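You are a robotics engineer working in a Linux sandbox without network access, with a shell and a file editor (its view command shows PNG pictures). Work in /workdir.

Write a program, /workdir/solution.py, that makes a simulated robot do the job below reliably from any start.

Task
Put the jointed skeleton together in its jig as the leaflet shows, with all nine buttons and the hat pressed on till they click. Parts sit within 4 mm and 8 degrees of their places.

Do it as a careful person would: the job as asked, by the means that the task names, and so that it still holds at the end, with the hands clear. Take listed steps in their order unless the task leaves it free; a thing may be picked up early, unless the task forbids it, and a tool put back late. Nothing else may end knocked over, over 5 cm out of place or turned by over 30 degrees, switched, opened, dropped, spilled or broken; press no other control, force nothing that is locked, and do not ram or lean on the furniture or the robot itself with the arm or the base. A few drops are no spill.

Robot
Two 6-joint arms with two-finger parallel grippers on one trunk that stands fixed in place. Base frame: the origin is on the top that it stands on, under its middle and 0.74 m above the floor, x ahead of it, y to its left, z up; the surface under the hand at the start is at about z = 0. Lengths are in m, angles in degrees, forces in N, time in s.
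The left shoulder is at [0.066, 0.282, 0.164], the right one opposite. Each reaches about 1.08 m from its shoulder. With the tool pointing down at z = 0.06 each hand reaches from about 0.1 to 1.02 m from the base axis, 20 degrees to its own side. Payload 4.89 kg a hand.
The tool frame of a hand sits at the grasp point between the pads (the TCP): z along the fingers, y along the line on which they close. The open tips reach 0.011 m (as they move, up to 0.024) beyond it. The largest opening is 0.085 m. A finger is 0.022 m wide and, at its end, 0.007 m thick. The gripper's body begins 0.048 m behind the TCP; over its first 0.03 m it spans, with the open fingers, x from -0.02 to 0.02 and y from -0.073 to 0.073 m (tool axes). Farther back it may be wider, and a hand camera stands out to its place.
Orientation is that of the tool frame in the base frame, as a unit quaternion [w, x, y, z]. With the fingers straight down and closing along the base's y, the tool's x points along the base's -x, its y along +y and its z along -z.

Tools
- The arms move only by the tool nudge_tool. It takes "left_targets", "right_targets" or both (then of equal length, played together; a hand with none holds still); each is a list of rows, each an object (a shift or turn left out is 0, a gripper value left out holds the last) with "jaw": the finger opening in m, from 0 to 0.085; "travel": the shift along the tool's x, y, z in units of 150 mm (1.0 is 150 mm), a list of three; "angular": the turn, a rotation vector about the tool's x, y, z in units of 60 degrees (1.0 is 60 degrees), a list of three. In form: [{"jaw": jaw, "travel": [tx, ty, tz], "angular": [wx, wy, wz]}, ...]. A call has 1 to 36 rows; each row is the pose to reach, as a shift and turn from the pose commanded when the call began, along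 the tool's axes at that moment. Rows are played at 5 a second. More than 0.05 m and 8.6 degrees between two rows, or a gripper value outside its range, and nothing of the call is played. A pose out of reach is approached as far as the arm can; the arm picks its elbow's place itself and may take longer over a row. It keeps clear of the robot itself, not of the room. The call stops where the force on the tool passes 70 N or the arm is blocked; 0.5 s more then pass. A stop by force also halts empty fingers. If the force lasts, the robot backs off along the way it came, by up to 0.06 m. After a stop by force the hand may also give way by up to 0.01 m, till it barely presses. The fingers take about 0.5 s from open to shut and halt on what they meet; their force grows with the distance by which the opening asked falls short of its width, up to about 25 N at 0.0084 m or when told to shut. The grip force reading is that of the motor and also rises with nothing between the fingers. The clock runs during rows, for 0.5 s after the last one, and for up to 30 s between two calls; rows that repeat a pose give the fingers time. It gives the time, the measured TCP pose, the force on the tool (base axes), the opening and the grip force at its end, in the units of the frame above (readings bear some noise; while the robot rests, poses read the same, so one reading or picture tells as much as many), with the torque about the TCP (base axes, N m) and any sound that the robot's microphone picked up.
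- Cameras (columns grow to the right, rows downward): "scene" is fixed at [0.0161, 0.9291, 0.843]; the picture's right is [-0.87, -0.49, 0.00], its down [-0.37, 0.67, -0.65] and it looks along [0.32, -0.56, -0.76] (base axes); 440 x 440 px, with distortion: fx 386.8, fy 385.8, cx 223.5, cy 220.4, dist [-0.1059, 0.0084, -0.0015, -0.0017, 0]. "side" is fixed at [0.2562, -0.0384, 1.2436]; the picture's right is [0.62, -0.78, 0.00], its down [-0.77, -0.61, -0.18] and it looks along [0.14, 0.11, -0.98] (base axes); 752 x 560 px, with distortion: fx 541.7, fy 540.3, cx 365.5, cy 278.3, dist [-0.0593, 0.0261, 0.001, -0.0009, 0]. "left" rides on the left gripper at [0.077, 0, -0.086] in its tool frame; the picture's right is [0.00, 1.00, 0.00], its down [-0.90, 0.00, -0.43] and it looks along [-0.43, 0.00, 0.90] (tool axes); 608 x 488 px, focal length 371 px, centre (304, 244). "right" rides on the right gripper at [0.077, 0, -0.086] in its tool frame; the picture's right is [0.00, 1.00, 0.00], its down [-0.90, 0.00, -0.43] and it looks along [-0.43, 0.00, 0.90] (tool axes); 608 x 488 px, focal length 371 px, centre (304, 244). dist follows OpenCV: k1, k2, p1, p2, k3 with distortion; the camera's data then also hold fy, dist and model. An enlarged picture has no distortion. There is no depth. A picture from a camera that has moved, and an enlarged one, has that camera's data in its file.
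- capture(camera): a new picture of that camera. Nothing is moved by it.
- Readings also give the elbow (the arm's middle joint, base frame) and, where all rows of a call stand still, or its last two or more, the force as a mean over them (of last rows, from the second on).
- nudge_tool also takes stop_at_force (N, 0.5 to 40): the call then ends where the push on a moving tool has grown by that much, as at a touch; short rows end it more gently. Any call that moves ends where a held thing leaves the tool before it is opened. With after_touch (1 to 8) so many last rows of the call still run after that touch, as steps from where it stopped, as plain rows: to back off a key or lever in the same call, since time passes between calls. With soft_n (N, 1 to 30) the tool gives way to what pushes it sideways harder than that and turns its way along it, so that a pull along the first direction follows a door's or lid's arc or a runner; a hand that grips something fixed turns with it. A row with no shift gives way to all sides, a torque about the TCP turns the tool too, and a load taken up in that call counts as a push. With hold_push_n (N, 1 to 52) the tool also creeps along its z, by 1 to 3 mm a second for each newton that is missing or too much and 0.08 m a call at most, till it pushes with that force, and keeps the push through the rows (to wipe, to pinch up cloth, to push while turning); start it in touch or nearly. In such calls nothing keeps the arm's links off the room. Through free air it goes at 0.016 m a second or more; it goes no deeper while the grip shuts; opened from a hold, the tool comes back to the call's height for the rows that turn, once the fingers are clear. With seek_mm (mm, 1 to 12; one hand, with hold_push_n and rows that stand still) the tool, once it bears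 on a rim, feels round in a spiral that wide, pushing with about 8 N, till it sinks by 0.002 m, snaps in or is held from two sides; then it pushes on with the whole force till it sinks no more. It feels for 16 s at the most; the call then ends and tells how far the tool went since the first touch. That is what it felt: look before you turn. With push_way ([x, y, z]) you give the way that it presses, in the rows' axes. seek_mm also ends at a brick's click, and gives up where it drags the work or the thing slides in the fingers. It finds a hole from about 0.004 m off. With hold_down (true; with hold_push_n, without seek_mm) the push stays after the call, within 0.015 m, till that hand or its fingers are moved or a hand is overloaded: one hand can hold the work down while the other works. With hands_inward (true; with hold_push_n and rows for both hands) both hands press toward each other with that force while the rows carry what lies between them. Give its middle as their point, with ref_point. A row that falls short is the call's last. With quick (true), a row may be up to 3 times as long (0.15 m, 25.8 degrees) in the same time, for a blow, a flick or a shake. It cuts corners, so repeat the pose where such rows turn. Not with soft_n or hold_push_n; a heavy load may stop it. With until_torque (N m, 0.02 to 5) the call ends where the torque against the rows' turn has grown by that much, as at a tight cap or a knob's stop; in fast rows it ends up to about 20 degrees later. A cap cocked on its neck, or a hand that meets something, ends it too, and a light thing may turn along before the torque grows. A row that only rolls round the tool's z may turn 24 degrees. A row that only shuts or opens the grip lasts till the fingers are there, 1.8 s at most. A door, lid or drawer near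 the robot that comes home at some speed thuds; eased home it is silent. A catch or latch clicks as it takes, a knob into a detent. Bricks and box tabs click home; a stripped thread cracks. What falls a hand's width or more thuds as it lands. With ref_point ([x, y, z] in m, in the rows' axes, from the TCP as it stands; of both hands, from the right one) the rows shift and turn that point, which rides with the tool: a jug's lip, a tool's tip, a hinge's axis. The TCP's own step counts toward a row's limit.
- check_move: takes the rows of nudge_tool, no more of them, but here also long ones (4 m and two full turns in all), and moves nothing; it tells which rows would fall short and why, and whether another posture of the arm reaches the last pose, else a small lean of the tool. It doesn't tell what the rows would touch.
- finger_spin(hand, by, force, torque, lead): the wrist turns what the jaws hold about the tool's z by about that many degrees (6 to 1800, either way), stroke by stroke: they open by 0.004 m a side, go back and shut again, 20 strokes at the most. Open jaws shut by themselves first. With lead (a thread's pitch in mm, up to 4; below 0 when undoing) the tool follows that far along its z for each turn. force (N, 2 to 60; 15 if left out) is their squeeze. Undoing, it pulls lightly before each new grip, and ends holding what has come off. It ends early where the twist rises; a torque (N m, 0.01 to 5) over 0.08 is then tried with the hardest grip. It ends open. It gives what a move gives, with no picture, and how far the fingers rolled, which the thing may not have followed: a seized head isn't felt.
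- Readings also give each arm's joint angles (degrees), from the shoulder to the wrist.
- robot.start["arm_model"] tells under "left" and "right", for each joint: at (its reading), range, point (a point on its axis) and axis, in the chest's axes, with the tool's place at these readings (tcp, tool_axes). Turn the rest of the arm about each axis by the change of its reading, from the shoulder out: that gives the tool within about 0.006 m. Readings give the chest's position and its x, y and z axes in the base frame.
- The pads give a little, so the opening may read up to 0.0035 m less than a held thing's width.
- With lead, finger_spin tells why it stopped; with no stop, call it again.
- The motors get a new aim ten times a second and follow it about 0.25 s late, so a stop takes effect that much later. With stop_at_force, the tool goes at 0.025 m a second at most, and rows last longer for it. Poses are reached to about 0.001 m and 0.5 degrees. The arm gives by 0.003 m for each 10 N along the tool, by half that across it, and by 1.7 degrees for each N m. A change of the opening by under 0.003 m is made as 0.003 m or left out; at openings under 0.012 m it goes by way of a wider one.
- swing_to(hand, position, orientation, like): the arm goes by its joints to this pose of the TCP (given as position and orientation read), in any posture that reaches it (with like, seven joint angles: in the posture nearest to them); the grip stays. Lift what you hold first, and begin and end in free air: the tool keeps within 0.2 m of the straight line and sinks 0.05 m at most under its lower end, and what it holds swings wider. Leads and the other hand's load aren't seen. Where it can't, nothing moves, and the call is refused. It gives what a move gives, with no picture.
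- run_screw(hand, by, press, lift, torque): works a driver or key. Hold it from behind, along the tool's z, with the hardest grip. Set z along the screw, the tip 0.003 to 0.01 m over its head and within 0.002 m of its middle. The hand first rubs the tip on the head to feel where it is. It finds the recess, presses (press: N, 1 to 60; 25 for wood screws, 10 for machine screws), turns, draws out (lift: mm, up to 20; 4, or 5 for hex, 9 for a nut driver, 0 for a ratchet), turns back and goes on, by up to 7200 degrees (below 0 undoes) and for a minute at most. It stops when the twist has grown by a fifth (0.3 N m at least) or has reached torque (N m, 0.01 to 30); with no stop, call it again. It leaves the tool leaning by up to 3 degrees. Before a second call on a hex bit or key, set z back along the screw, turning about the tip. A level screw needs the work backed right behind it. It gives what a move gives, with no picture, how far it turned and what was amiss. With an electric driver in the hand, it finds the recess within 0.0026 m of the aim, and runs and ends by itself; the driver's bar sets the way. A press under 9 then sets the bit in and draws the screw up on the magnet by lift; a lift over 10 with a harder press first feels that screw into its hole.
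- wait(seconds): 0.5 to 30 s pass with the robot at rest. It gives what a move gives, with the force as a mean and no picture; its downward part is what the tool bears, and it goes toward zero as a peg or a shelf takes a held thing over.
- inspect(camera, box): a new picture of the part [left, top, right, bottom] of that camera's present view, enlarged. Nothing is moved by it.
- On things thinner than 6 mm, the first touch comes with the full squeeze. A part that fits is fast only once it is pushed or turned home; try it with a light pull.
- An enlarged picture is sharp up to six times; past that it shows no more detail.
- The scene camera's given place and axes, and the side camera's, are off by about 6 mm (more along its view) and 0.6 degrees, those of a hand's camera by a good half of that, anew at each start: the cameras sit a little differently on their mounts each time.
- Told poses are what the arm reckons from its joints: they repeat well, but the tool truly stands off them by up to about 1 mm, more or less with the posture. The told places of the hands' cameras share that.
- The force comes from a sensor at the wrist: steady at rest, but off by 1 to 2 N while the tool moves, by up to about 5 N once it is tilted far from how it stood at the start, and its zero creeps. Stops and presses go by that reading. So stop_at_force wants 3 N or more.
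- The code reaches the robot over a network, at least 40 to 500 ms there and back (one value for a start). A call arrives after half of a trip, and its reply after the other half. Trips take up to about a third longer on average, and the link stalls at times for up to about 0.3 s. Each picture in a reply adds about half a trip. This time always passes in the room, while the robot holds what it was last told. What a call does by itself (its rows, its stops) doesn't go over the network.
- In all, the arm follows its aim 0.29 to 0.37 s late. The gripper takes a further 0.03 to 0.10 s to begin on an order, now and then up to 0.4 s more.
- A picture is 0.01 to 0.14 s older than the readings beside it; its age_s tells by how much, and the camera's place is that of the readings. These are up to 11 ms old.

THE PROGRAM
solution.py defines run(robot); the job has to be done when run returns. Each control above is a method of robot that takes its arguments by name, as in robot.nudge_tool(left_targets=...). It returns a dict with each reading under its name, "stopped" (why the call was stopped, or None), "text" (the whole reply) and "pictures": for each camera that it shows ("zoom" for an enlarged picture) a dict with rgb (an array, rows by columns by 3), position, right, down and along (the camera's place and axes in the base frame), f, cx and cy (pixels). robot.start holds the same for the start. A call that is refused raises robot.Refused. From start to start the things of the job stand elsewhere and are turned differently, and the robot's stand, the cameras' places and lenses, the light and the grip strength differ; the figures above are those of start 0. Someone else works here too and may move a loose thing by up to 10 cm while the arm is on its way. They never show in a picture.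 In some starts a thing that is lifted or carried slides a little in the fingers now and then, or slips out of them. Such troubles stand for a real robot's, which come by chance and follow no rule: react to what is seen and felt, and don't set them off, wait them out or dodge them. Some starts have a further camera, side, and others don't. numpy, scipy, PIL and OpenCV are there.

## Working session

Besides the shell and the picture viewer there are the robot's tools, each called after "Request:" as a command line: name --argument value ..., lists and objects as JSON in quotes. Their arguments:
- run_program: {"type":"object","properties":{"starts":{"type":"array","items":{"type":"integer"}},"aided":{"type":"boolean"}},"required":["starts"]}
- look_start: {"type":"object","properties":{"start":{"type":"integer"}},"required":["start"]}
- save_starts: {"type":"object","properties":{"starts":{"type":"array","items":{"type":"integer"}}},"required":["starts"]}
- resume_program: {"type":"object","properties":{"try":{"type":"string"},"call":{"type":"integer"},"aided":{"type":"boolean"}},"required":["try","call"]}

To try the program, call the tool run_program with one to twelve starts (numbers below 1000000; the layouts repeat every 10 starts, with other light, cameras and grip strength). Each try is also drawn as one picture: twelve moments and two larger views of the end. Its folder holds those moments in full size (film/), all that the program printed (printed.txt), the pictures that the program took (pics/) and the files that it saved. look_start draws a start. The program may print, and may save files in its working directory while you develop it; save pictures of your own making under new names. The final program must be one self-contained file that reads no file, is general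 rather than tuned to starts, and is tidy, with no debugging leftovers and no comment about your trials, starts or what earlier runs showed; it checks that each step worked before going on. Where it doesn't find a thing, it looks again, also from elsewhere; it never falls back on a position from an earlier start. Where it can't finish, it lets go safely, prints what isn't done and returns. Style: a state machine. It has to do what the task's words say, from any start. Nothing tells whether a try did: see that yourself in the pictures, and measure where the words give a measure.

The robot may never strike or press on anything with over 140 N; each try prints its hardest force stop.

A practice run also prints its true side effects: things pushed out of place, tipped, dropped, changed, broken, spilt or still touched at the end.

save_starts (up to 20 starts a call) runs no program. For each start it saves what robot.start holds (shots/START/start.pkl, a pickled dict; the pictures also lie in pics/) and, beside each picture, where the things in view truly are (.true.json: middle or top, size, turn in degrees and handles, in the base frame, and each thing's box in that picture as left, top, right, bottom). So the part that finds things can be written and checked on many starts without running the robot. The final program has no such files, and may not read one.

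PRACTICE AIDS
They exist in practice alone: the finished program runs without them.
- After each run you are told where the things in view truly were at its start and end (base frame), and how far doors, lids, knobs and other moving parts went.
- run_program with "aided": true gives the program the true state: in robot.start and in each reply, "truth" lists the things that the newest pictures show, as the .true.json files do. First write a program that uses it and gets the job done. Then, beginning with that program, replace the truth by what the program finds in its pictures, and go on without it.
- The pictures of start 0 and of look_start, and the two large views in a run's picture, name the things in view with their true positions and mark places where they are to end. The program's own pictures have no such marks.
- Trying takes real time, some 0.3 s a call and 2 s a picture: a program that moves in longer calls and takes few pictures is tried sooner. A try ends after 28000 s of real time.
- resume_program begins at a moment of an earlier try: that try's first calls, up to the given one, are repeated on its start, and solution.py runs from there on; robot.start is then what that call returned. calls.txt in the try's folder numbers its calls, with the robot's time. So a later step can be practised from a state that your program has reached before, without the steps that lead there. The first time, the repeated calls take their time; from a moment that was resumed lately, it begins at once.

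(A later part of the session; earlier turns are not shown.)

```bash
            level = [thing for thing in things if round(thing.pose[2, 3] / PLATE) == layer]
            sights += [(picture, thing) for thing in level if layer < 3]
            picture = picture.behind_things(level)
        return sights

    def offset(self, picture):
        """Where the assembly is in a picture, as a motion from where it is noted."""
        motion, match, _ = align(self.sights(picture), np.array([1, 1, 0.4, 1, 1, 4]) * MM, 2.5 * MM)
        return motion if match > 0.5 else np.eye(4)

    def peg(self, joint):
        part, index = JOINTS[joint]
        return apply(self.fitted[part].pose, self.fitted[part].shape.pegs[index])[:2]

    def seats(self, step):
        """The poses, all as good as each other, in which a step's part is to end."""
        if step in SLOTS:
            return [self.jig @ SLOTS[step][1]]
        if step in LINKS:
            upper, lower = (self.peg(joint) for joint in LINKS[step][1:])
            yaw = np.degrees(np.arctan2(*(upper - lower)[::-1]))
            return [flat(*(upper + lower) / 2, JIG_TOP + PLATE, yaw + side) for side in (90, -90)]
        if step == "skull":
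            head = apply(self.jig, (0, 0.049, 0))[:2] - self.peg("neck")
            return [flat(*self.peg("neck"), JIG_TOP + PLATE, np.degrees(np.arctan2(head[1], head[0])) - 90)]
        if step == "hat":
            return [self.fitted["skull"].pose @ shift(*SKULL.pegs[0, :2], PLATE)]
        return [flat(*self.peg(step.removesuffix(" button")), JIG_TOP + 2.05 * PLATE, yaw) for yaw in range(0, 360, 30)]

    def crowding(self, thing, grips):
        """How far the open fingers stay from everything else, for each grip."""
        points = apply(thing.pose, np.array([grip.fingers for grip in grips]))
        gaps = np.minimum(points[..., 2] + 2 * MM, 0.02)
        for other in [*self.loose, *self.fitted.values(), self.plate]:
            if other is not thing and other.gap(thing.middle) < thing.shape.radius + 0.06:
                over = points[..., 2] - other.pose[2, 3] - other.shape.height
                gaps = np.minimum(gaps, np.maximum(other.gap(points), over + 2 * MM))
        return gaps.min(1)

    def free_spots(self, shape, near):
        """Poses on the open table at which a part has room for the fingers all round; the nearest first."""
        spots = np.array([flat(x, y, 0, yaw_of(near) + yaw) @ shift(*-shape.middle[:2], 0) for x in np.arange(0.2, 0.62, 0.03)
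                          for y in np.arange(-0.54, 0.55, 0.03) for yaw in range(0, 360, 360 if shape is BUTTON else 45)
                          if np.hypot(x - BASE[0], abs(y) - BASE[1]) > 0.3])
        spots = spots[np.argsort(np.linalg.norm(spots[:, :2, 3] - near[:2, 3], axis=1), kind="stable")]
        for margin in (0.03, 0.018):
            for spot in spots:
                thing = Thing(shape, spot)
                others = [other for other in (self.plate, *self.loose) if other.gap(thing.middle) < shape.radius + margin]
                if all(other.gap(thing.outline).min() > margin for other in others):
                    yield thing
EOF
python3 - <<'EOF'
p='/workdir/src/20_vision.py'; s=open(p).read()
s=s.replace('''    def fall(self''','''    def behind_things(self, things):
        return self.behind(np.eye(4), [apply(thing.pose, solid) for thing in things for solid in thing.shape.solids])

    def fall(self''')
open(p,'w').write(s)
EOF
cat > src/60_job.py <<'EOF'


# ---------------------------------------------------------------- the job

def view(x, y, z, yaw, pitch=0):
    return flat(x, y, z, yaw) @ turn("y", pitch) @ DOWN


def mirrored(side, pose):
    mirror = mirror_of(side)
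    return pose * mirror * mirror[:, None]


JIG_SEARCH = [view(0.36, y, 0.42, 0, 15) for y in (0.05, -0.2, 0.25)]
JIG_VIEWS = [(90, -90, 0.34, 0), (50, -60, 0.13, 0), (0, -60, 0.14, 90), (10, -130, 0.14, -90), (-50, -120, 0.13, 180),
             (-40, -80, 0.3, 180)]                        # u, v, height and yaw, from the jig's origin
SURVEY = [view(0.2, 0.17, 0.36, -140, 10), view(0.5, 0.53, 0.38, 0, 5), view(0.36, 0.46, 0.38, 165, 5)]
SECOND_SURVEY = [view(0.58, 0.3, 0.38, 45, 5), view(0.4, 0.64, 0.3, 10, 10), view(0.27, 0.66, 0.3, 150, 0),
                 view(0.26, 0.16, 0.32, -160, 5), view(0.56, 0.05, 0.38, 0, 10), view(0.36, 0.2, 0.34, 20, 10)]
LOOK, CARRY = 0.06, 0.048                                 # heights for a look at a part, and of a carried part
TRIES = 10                                                # for each step


@dataclass(eq=False)
class Plan:
    thing: Thing
    arm: Arm
    grip: Grip
    idle: np.ndarray                                      # the posture in which the other arm waits
    direct: bool                                          # straight into the jig, not by way of a free spot
    cost: float

    @property
    def tool(self):
        return self.thing.pose @ self.grip.hold


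def load_of(shape, hold):
    """A held part as balls in the tool's frame."""
    centres = apply(inverse(hold), shape.rim[::20] - (0, 0, shape.height / 2))
    return np.c_[centres, np.full(len(centres), 0.012)]


def lift_from(pose):
    """How far a part is lifted from a pose to be carried."""
    return max(CARRY - pose[2, 3], 0.026)


class Job:
    """The state machine. Each state is a method that returns the next state, or None at the end."""

    def __init__(self, robot):
        self.robot = robot
        self.arms = {side: Arm(robot, side) for side in ("left", "right")}
        self.arm = self.arms["left"]                      # the one at work
        self.room, self.table = Room(), Table()
        self.step = self.plan = None
        self.hold = None                                  # the tool's pose in the frame of the part that it holds
        self.seat = self.goal = None                      # where that part is to go: as noted, and as the hand sees it
        self.lost_at = None                               # where a part was last known to be
        self.shunned = []                                 # tool poses at which a grasp didn't work
        self.tries = Counter()

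    def run(self):
        state = self.begin
        while state:
            try:
                state = state()
            except (Setback, self.robot.Refused) as setback:
                print(f"{self.step or 'Setting up'}: {setback}")
                self.tries[self.step] += 1
                state = None if state == self.finish else self.recover if self.tries[self.step] < TRIES else self.finish
        missing = [step for step in STEPS if step not in self.table.fitted]
        print(f"Not done: {', '.join(missing)}." if missing else "The skeleton is put together.")

    @property
    def shape(self):
        return STEPS[self.step]

    @property
    def load(self):
        return None if self.hold is None else load_of(self.shape, self.hold)

    # ------------------------------------------------------------ getting about

    def other(self, arm):
        return self.arms[opposite(arm.side)]

    def travel(self, arm, pose, opening=None, then=()):
        """Takes a hand to a pose, if the robot allows a way there and on through further poses. Tells whether it does."""
        for poses in self.room.routes(arm.side, arm.posture, posture_of(arm.side, pose), self.other(arm).posture, self.load):
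            if arm.allows([*poses, *then]):
                arm.follow(poses, opening)
                return True
            if then and arm.allows(poses):
                break
        return False

    def rest(self, arm, posture=RESTS[0]):
        there = np.abs((arm.posture - posture) / (2, 0.01, 0.01, 3, 3, 3)).max() < 1
        return there or self.travel(arm, Figure(arm.side, posture).tool[0])

    def spare(self, arm, tools, idle=RESTS[0]):
        """The least clearance over each series of tool poses (the last axis of poses)."""
        postures = posture_of(arm.side, tools.reshape(-1, 4, 4))
        return self.room.clearance(arm.side, postures, idle, self.load).reshape(tools.shape[:-2]).min(-1)

    # ------------------------------------------------------------ looking

    def look_from(self, arm, pose):
        """A picture from a pose, or None if the hand can't get there."""
        if self.spare(arm, pose[None]) < 0 or not self.rest(self.other(arm)) or not self.travel(arm, pose, 0.085):
            return None
        self.arm = arm
        return arm.picture()

    def beside_leaflet(self, picture):
        return picture.behind(self.room.leaflet, LEAFLET.solids)

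    def look_round(self, arm, pose):
        """Notes what can be seen from a pose. Enlarged pictures are exposed anew, so they show what glare hides."""
        picture = self.look_from(arm, pose)
        if picture is None:
            return None
        picture = self.beside_leaflet(picture)
        self.table.note(picture)
        glare = picture.glare() * (picture.hidden == 0)
        for _ in range(5):
            density = cv2.blur(np.float32(glare), (130, 130), borderType=cv2.BORDER_CONSTANT)
            _, most, _, (column, row) = cv2.minMaxLoc(cv2.GaussianBlur(density, (0, 0), 10))
            if most < 0.08:
                break
            self.table.note(self.beside_leaflet(arm.enlarge(column, row, 95)))
            glare[max(row - 60, 0):row + 60, max(column - 75, 0):column + 75] = 0
        return picture

    def look_for_part(self, arm, pose):
        """Tells whether one more part for the present step can be seen from a pose."""
        known = len(self.table.lying(self.shape))
        picture = self.look_round(arm, pose)
        if picture and len(self.table.lying(self.shape)) <= known:
            self.table.note_stray(picture, self.shape)
        return len(self.table.lying(self.shape)) > known

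    # ------------------------------------------------------------ planning

    def plans_for(self, thing):
        """The better ways to take a thing."""
        grips = GRIPS[thing.shape]
        holds = np.array([grip.hold for grip in grips])
        tools = thing.pose @ holds
        series = np.stack([raised(tools, height) for height in (0, LOOK / 3, LOOK)], 1)
        costs = np.array([grip.cost for grip in grips]) + 2 * np.maximum(3 * MM - self.table.crowding(thing, grips), 0) / MM
        for tool in self.shunned:
            costs += 12 * (np.abs(tools - tool).max((1, 2)) < 0.02)
        fits = np.array([grip.direct and not thing.askew for grip in grips])
        plans = []
        for arm in self.arms.values():
            direct = fits.copy()
            if fits.any():
                seated = np.array(self.table.seats(self.step))[None] @ holds[fits][:, None]
                direct[fits] = self.spare(arm, np.stack([seated, raised(seated, CARRY)], 2)).max(1) > AMPLE / 2
            postures = posture_of(arm.side, tools)
            effort = np.abs(postures[:, 5]) / 200 + postures[:, 1] + (arm is not self.arm) + 8 * ~direct
            for rank, idle in enumerate(RESTS):
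                spare = self.spare(arm, series, idle)
                total = np.where(spare > 0, costs + effort + 0.5 * rank + 12 * np.maximum(1 - spare / AMPLE, 0), np.inf)
                plans += [Plan(thing, arm, grips[i], idle, direct[i], total[i]) for i in np.argsort(total)[:12] if spare[i] > 0]
                if total.min() < 3 or spare.max() < -0.5:
                    break
        return plans

    # ------------------------------------------------------------ the states

    def begin(self):
        for arm in self.arms.values():
            arm.follow(arm.line(shift(0, 0, max(0.36 - arm.pose[2, 3], 0)) @ arm.aim, 0.03))
        return self.find_jig

    def find_jig(self):
        for arm in self.arms.values():
            for pose in JIG_SEARCH:
                picture = self.look_from(arm, mirrored(arm.side, pose))
                for thing in distinct(picture.search([JIG], freedom=LOOSE)) if picture else []:
                    self.table.jig = flat(*thing.pose[:2, 3], 0, yaw_of(thing.pose))
                    return self.survey
        raise Setback("the jig isn't to be seen")

    def survey(self):
        """Each hand in turn calibrates its camera on the jig and looks over its side of the table."""
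        edges = []
        for arm in self.arms.values():
            pictures = []
            for u, v, height, yaw in JIG_VIEWS:
                picture = self.look_from(arm, view(*apply(self.table.jig, (u * MM, v * MM, 0))[:2], height, yaw))
                pictures += [picture] if picture else []
                if picture and self.room.leaflet is None:
                    self.room.leaflet = next((thing.pose for thing in distinct(picture.search([LEAFLET], freedom=LOOSE))), None)
            if len(pictures) < 4 or self.room.leaflet is None:
                raise Setback("the jig or the leaflet isn't seen from enough sides")
            arm.correction, jig, match = calibrate(pictures, self.table.jig)
            if match < 0.8:
                raise Setback("the pictures of the jig don't agree")
            leaflet = pictures[0].fit(LEAFLET, self.room.leaflet, LOOSE, 8 * MM).pose
            self.table.jig, self.room.leaflet = (flat(*pose[:2, 3], 0, yaw_of(pose)) for pose in (jig, leaflet))
            for picture in (pictures[0], pictures[-1]):
                self.table.note(self.beside_leaflet(picture))
            pictures = [self.look_round(arm, mirrored(arm.side, pose)) for pose in SURVEY]
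            edges += [picture.table_edge() for picture in pictures if picture]
        self.room.wall = min(filter(None, edges), default=self.room.wall)
        return self.choose

    def choose(self):
        """Takes up the next step of the leaflet, and brings a hand over a part for it."""
        self.step = next((step for step in STEPS if step not in self.table.fitted), None)
        if self.step is None:
            return self.finish
        things = self.table.lying(self.shape)
        plans = [plan for thing in things for plan in self.plans_for(thing)]
        for plan in sorted(plans, key=lambda plan: (not plan.thing.askew, plan.cost))[:60]:
            descent = [raised(plan.tool, height) for height in np.linspace(LOOK, 0, 6)]
            if self.rest(self.other(plan.arm), plan.idle) and self.travel(plan.arm, descent[0], plan.grip.opening, descent):
                self.plan, self.arm = plan, plan.arm
                return self.approach
        return self.search

    def search(self):
        """Looks from further places until a part for the step shows."""
        self.tries[self.step] += 1
        for arm in (self.arm, self.other(self.arm)):
            for pose in SURVEY + SECOND_SURVEY:
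                if self.tries[self.step] < TRIES and self.look_for_part(arm, mirrored(arm.side, pose)):
                    return self.choose
        print(f"{self.step}: no part for it is found within reach")
        return self.finish

    def look_nearby(self):
        """Looks for a part that has been moved or has slipped, from over its last place."""
        x, y = self.lost_at[:2]
        away = np.array([x, y]) - (BASE * mirror_of(self.arm.side)[:3])[:2]
        x, y = (x, y) + away * max(0.3 / np.linalg.norm(away) - 1, 0)
        for height, yaws in ((0.2, (0, 45, -45, 90, -90)), (0.3, (180, 135, -135, 90, -90))):
            poses = [view(x, y, height, yaw_of(self.arm.aim @ DOWN) + yaw) for yaw in yaws]
            pose = next((pose for pose in poses if self.spare(self.arm, pose[None]) > AMPLE / 2), None)
            if pose is not None and self.look_for_part(self.arm, pose):
                break
        return self.choose

    def approach(self):
        """Looks closely whether the part still lies as noted, and just how."""
        arm, thing = self.arm, self.plan.thing
        picture = arm.picture(thing.middle, thing.shape.radius + 0.03)
        seen = picture.fit(thing.shape, thing.pose, ASKEW if thing.askew else LEVEL, 5 * MM)
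        if seen.match < (0.6 if thing.askew else 0.8) or seen.share < 0.3:
            self.table.loose.remove(thing)
            self.lost_at = thing.middle
            raise Setback("the part is no longer where it was")
        if thing.shape is BUTTON:
            thing.pose = flat(*seen.pose[:3, 3], yaw_of(thing.pose))
        else:
            thing.pose = seen.pose if thing.askew else flat(*seen.pose[:2, 3], 0, yaw_of(seen.pose))
        return self.grasp

    def grasp(self):
        arm, plan, tool = self.arm, self.plan, self.plan.tool
        self.shunned.append(tool)
        arm.settle(raised(tool, self.shape.height + 3 * MM))
        arm.feel(tool, 6, 2.5 * MM)
        if arm.short_of(tool) > (5 if plan.thing.askew else 2.5) * MM:
            raise Setback("the fingers met something on the way down")
        arm.grip(0)
        if not -4.5 * MM < arm.opening - plan.grip.width < 2 * MM:
            raise Setback("the fingers didn't close on the part")
        self.shunned.pop()
        along, _, depth = (inverse(tool) @ arm.pose)[:3, 3]
        self.hold = plan.grip.hold @ shift(along, 0, depth)
        self.table.loose.remove(plan.thing)
        arm.retreat(lift_from(plan.thing.pose))
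        return self.carry if plan.direct else self.set_aside

    def set_aside(self):
        """Lays the held part on a free spot, to be taken again in a better grip."""
        arm = self.arm
        for thing in self.table.free_spots(self.shape, arm.pose @ inverse(self.hold)):
            tool = thing.pose @ self.hold
            series = np.array([raised(tool, CARRY), tool])
            if self.room.furniture_gap((thing.middle[None, None], self.shape.radius + 0.04)) > 0 \
                    and self.spare(arm, series, self.plan.idle) > AMPLE and self.travel(arm, series[0], then=[tool]):
                arm.follow(arm.line(raised(tool, 0.02), 0.015))
                arm.feel(deeper(tool, 4 * MM), 3, 2.5 * MM)
                self.release()
                self.table.loose.append(thing)
                return self.choose
        raise Setback("there is no free spot on the table")

    def release(self):
        self.arm.grip(self.arm.opening + 2 * PLAY)
        self.hold = None
        self.arm.retreat(LOOK, 0.025)

    def carry(self):
        """Takes the part over its seat."""
        arm, seats = self.arm, self.table.seats(self.step)
        tools = np.array(seats) @ self.hold
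        series = np.stack([raised(tools, lift_from(seats[0])), tools], 1)
        spare = np.minimum(self.spare(arm, series, self.plan.idle), AMPLE)
        for i in np.argsort(np.abs(posture_of(arm.side, tools)[:, 5] - arm.posture[5]) / 400 - spare / AMPLE):
            if spare[i] > 0 and self.travel(arm, series[i, 0], then=[tools[i]]):
                self.seat = seats[i]
                return self.sight
        raise Setback("there is no clear way to the jig")

    def sight(self):
        """Measures how the part lies in the fingers, and where its seat is."""
        arm, shape = self.arm, self.shape
        picture = arm.picture()
        freedom = np.array([2, 2, 0.3, 1, 1, 0.1] if shape is BUTTON else [3, 3, 0.4, 8, 8, 20]) * MM
        held = picture.fit(shape, arm.pose @ inverse(self.hold), freedom, 3 * MM)
        if held.match < 0.6:
            raise Setback("the part doesn't lie right in the fingers")
        self.hold = inverse(held.pose) @ arm.pose
        self.goal = self.table.offset(picture.behind_things([held])) @ self.seat
        return self.insert

    def insert(self):
        arm, tool = self.arm, self.goal @ self.hold
        snaps = self.shape in (BUTTON, HAT)
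        arm.clicked = False
        arm.settle(raised(tool, 0.011 if self.step in SLOTS else 0.009 if snaps else 0.017))
        arm.feel(deeper(tool, 2 * MM), 7)
        if arm.short_of(tool) > 3 * MM:
            raise Setback("the part doesn't go down on its seat")
        if snaps and not arm.clicked:
            arm.feel(deeper(tool, 7 * MM), 25)
        self.release()
        return self.press if snaps and not arm.clicked else self.check

    def press(self):
        """Presses a part that hasn't clicked yet with the tips of the shut fingers."""
        arm = self.arm
        top = self.goal @ shift(0, 0, 11 * MM if self.shape is BUTTON else PLATE)
        tool = view(*top[:2, 3], top[2, 3] + tip_at(0), yaw_of(arm.aim @ DOWN))
        arm.grip(0)
        arm.settle(raised(tool, 0.01))
        arm.feel(deeper(tool, 0.013), 40)
        home = arm.clicked or abs(arm.short_of(tool)) < MM
        arm.retreat(LOOK, 0.025)
        arm.grip(self.plan.grip.opening)
        if not home:
            self.lost_at = self.seat[:3, 3]
            raise Setback("the part doesn't click")
        return self.check

    def check(self):
        """Looks whether the part lies in its seat, and notes just how."""
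        shape, picture = self.shape, self.arm.picture()
        offset = self.table.offset(picture.behind(self.seat, shape.solids))
        freedom = np.array([3, 3, 0.5, 1, 1, 0.1] if shape is BUTTON else [3, 3, 2, 30, 30, 50]) * MM
        seen = picture.fit(shape, offset @ self.seat, freedom, 3 * MM)
        pose = inverse(offset) @ seen.pose
        if seen.match < 0.6 or distance(pose, self.seat) > 3 * MM or tilt_of(pose) > 3:
            self.lost_at = self.seat[:3, 3]
            raise Setback("the part isn't in its place")
        self.table.fitted[self.step] = Thing(shape, flat(*pose[:2, 3], self.seat[2, 3], yaw_of(pose)))
        return self.choose

    def recover(self):
        """Gets the hand clear after a setback. A part that is still held is laid down, and a lost one looked for."""
        arm = self.arm
        if self.step is None:
            return self.begin
        if self.hold is not None:
            arm.grip(0)
            part = arm.pose @ inverse(self.hold)
            if arm.opening > self.plan.grip.width / 2:
                arm.retreat(max(CARRY + 5 * MM - part[2, 3], 0))
                return self.set_aside
            self.hold, self.lost_at = None, apply(part, self.shape.middle)
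        if arm.pose[2, 3] < 0.075:
            arm.grip(max(arm.opening + PLAY, self.plan.grip.opening))
            arm.retreat(LOOK)
        if self.lost_at is None:
            return self.choose
        try:
            return self.look_nearby()
        finally:
            self.lost_at = None

    def finish(self):
        """Lets go of what may still be held, and takes both hands clear."""
        if self.hold is not None:
            self.arm.feel(raised(self.arm.aim, -(self.arm.pose @ inverse(self.hold))[2, 3]), 4)
            self.release()
        for arm in (self.arm, self.other(self.arm)):
            self.rest(arm)


def run(robot):
    Job(robot).run()
EOF
python3 - <<'EOF'
p='/workdir/src/20_vision.py'; s=open(p).read()
s=s.replace('''        gone += step
    return correction, jig, np.mean''','''        gone += step
    for picture in pictures:
        picture.camera = picture.told @ correction
    return correction, jig, np.mean''')
open(p,'w').write(s)
EOF
cat > dev/debug.py <<'EOF'


# ================================================================ DEBUG LAYER
import pickle, time, traceback
np.set_printoptions(suppress=True, precision=2, linewidth=200)
_LOG=open('log.txt','w',buffering=1); _print=print
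def print(*a,**k):
    own=traceback.extract_stack(limit=2)[0].name in ('call','g','align','_note','_run')
    _print(*(() if own else ('!!',f'#{_SPY.n}')),*a,**k,file=_LOG)
    if not own: _print(*a,**k)
_T0=time.time(); _N=[0]; _PICS=[]; _FITS=[]
def _p(pose): return f"({pose[0,3]*1e3:.1f},{pose[1,3]*1e3:.1f},{pose[2,3]*1e3:.1f} y{yaw_of(pose):.1f} t{min(tilt_of(pose),180-tilt_of(pose)):.1f})"
class _Spy:
    def __init__(s, r): s._r=r; s.start=r.start; s.Refused=r.Refused; s.n=0; s.clock=0
    def __getattr__(s, name):
        def call(**kw):
            s.n+=1; o=getattr(s._r,name)(**kw)
            if name in ('capture','inspect'):
                _N[0]=s.n; return o
            if name=='check_move':
                if 'every row' not in o['text']: print(f"    #{s.n} check: {len(list(kw.values())[0])} rows: {o['text'][:150]}")
                return o
            side='left' if 'left_targets' in kw or kw.get('hand')=='left' else 'right'
            opts={k:v for k,v in kw.items() if 'targets' not in k}
            extra={k:v for k,v in o.items() if k not in ('text','pictures','stopped','clock','chest position','chest axes') and not k.startswith(('left','right','stopped'))}
            if opts or extra or o.get('stopped') or VERBOSE:
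                st=(o.get('stopped') or ''); st='STOP' if 'as much as was asked' in st else st[:200]
                print(f"    #{s.n} {side[0]} n={len(kw.get(side+'_targets',[]))} {list(opts.values())} -> p={np.array(o.get(side+'_position'))*1e3} F={o.get(side+'_contact_force')} w={o.get(side+'_width')} {extra or ''} {st}")
            s.clock=o.get('clock'); return o
        return call
VERBOSE=False
def _wrap_state(name):
    f=getattr(Job,name)
    def g(self,*a):
        if name=='choose':
            T=self.table
            _STATES[_SPY.n]=dict(jig=T.jig,leaflet=self.room.leaflet,wall=self.room.wall,side=self.arm.side,loose=[(t.shape.name,t.pose,t.match,t.share,t.askew) for t in T.loose],fitted={k:t.pose for k,t in T.fitted.items()},corr={k:a.correction for k,a in self.arms.items()},aim={k:a.aim for k,a in self.arms.items()},mount={k:a.mount for k,a in self.arms.items()})
            n0=_SPY.n
        r=f(self,*a)
        if name=='choose' and r==self.approach:
            p=self.plan; print(f"[{_SPY.clock}s @{n0} {time.time()-_T0:.0f}s] {self.step}: {p.arm.side} at {_p(p.thing.pose)} direct={p.direct} lean={180-tilt_of(p.grip.hold):.0f} w={p.grip.width*1e3:.0f} idle={p.idle[0]} cost={p.cost:.1f}{' ASKEW' if p.thing.askew else ''}")
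        if name=='survey':
            print('survey',_SPY.clock,f'{time.time()-_T0:.0f}s','jig',_p(self.table.jig),'leaflet',_p(self.room.leaflet),'wall',self.room.wall,[(a.side,untwist(a.correction)*1e3) for a in self.arms.values()])
            print('  counts',{k.name:len(self.table.lying(k)) for k in KIT if len(self.table.lying(k))!=KIT[k]} or 'complete')
        if name in ('search','press','set_aside','recover'): print(f'  {name} ->',r.__name__)
        if name=='insert': print(f'    insert done, clicked={self.arm.clicked}')
        return r
    g.__name__=name; setattr(Job,name,g)
_STATES={}
for _n in ('choose','survey','set_aside','recover','search','press'): _wrap_state(_n)
_align=align
def align(sights,freedom,reach):
    r=_align(sights,freedom,reach); fr=traceback.extract_stack(limit=4); who=[f.name for f in fr[:-1]]
    if not {'search','calibrate','<listcomp>'}&set(who):
        mid=np.mean([t.middle for _,t in sights],0); d=untwist(r[0]); R=_PICS[-1]['pose'][:3,:3]
        print(f"    pic#{_N[0]} {who[-2]}/{sights[0][1].shape.name if who[-1]=='fit' else 'assembly'}: d={(apply(r[0],mid)-mid)@R*1e3} rot={np.degrees(d[3:])@R} match={r[1]:.2f} share={r[2]:.2f}")
        _FITS.append((_N[0],[(next((k+' print' for k,v in PRINTS.items() if v is t.shape),t.shape.name),t.pose,r[0]@t.pose) for _,t in sights]))
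    return r
_dev=Arm.develop
def _develop(self,data):
    _PICS.append(dict(n=_N[0],side=self.side,pose=self.pose,opening=self.opening,corr=self.correction,data={k:v for k,v in data.items() if k!='rgb'})); return _dev(self,data)
Arm.develop=_develop
_feel=Arm.feel
def _note(self,goal,force,*a):
    _feel(self,goal,force,*a); print(f"       short {self.short_of(goal)*1e3:.1f} side {(inverse(self.pose)@goal)[:2,3]*1e3}")
Arm.feel=_note
_PREPARE=None
def run(robot): _run(robot)
def _run(robot):
    global _SPY
    _SPY=_Spy(robot)
    try: (_PREPARE(_SPY) if _PREPARE else Job(_SPY)).run()
    finally:
        print('END clock',_SPY.clock,'calls',_SPY.n,'pics',len(_PICS),f'{time.time()-_T0:.0f}s')
        pickle.dump(dict(states=_STATES,pics=_PICS,fits=_FITS),open('log.pkl','wb'))
EOF
cat > dev/mkresume.py <<'EOF'
import sys,pickle
import numpy as np
run,n=sys.argv[1],int(sys.argv[2]); n0=int(sys.argv[3]) if len(sys.argv)>3 else n
L=pickle.load(open(f'/workdir/runs/{run}/log.pkl','rb'))
if n not in L['states']: print(sorted(L['states'])); sys.exit(1)
S=L['states'][n]
def plain(x):
    if isinstance(x,np.ndarray): return x.tolist()
    if isinstance(x,dict): return {k:plain(v) for k,v in x.items()}
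    if isinstance(x,(list,tuple)): return [plain(v) for v in x]
    if isinstance(x,np.generic): return x.item()
    return x
open('/tmp/resume.py','w').write(f'''
_S={plain(S)!r}
_EXTRA=None
def _PREPARE(spy):
    A=np.array; spy.n={n0}+2
    spy.start=dict(spy.start,pictures={{s:spy._r.capture(camera=s)['pictures'][s] for s in ('left','right')}})
    job=Job(spy); shapes={{s.name:s for s in KIT}}; T=job.table
    T.jig=A(_S['jig']); job.room.leaflet=A(_S['leaflet']); job.room.wall=_S.get('wall',0.78); T.loose=[Thing(shapes[a],A(b),*c) for a,b,*c in _S['loose']]
    T.fitted={{k:Thing(STEPS[k],A(v)) for k,v in _S['fitted'].items()}}; job.arm=job.arms[_S.get('side','left')]
    for k,a in job.arms.items(): a.correction=A(_S['corr'][k]); a.aim=A(_S['aim'][k]) if {n0==n} else a.aim
    job.begin=(lambda: _EXTRA(job)) if _EXTRA else job.choose
    return job
''')
EOF
./build.sh && python3 - <<'EOF'
exec(open('/workdir/dev/lib.py').read())
L=pickle.load(open('/workdir/runs/013_start0/log.pkl','rb')); S=L['states'][253]
class R:
    start=pickle.load(open('/workdir/shots/0/start.pkl','rb'))
job=Job(R); T=job.table; shapes={s.name:s for s in KIT}
T.jig=S['jig']; job.room.leaflet=S['leaflet']; job.room.wall=0.78; T.loose=[Thing(shapes[a],b,c,d) for a,b,c,d in S['loose']]; T.fitted={k:Thing(STEPS[k],v) for k,v in S['fitted'].items()}
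for job.step in ('neck button','hat'):
  for t in T.lying(job.shape):
    t0=time.time(); P=sorted(job.plans_for(t),key=lambda p:p.cost); print(t.middle.round(3),len(P),[(p.arm.side,round(p.cost,1),round(180-tilt_of(p.grip.hold)),bool(p.direct)) for p in P[:3]],round(time.time()-t0,2))
EOF
```

```text
1366 solution.py
[ 0.426 -0.419  0.009] 48 [('right', np.float64(1.4), 0, True), ('right', np.float64(1.4), 0, True), ('right', np.float64(1.4), 0, True)] 0.36
[ 0.471 -0.413  0.009] 48 [('right', np.float64(1.4), 0, True), ('right', np.float64(1.4), 0, True), ('right', np.float64(1.5), 0, True)] 0.33
[ 0.272 -0.347  0.009] 63 [('left', np.float64(1.8), 0, True), ('left', np.float64(1.8), 0, True), ('left', np.float64(1.9), 0, True)] 0.39
[ 0.569 -0.233  0.009] 24 [('left', np.float64(0.8), 0, True), ('left', np.float64(0.9), 0, True), ('left', np.float64(0.9), 0, True)] 0.24
[ 0.088 -0.32   0.009] 5 [('right', np.float64(25.4), 45, False), ('left', np.float64(25.8), 45, False), ('right', np.float64(25.9), 45, False)] 0.37
[0.588 0.459 0.009] 12 [('left', np.float64(0.7), 0, True), ('left', np.float64(0.8), 0, True), ('left', np.float64(1.1), 0, True)] 0.33
[0.426 0.415 0.009] 48 [('left', np.float64(0.4), 0, True), ('left', np.float64(0.4), 0, True), ('left', np.float64(0.4), 0, True)] 0.36
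[0.389 0.372 0.009] 24 [('left', np.float64(0.3), 0, True), ('left', np.float64(0.4), 0, True), ('left', np.float64(0.4), 0, True)] 0.25
[0.449 0.513 0.009] 46 [('left', np.float64(0.4), 0, True), ('left', np.float64(0.4), 0, True), ('left', np.float64(0.5), 0, True)] 0.35
[ 0.164 -0.332  0.008] 26 [('left', np.float64(9.9), 0, True), ('left', np.float64(11.4), 15, False), ('left', np.float64(12.3), 30, False)] 0.07
```

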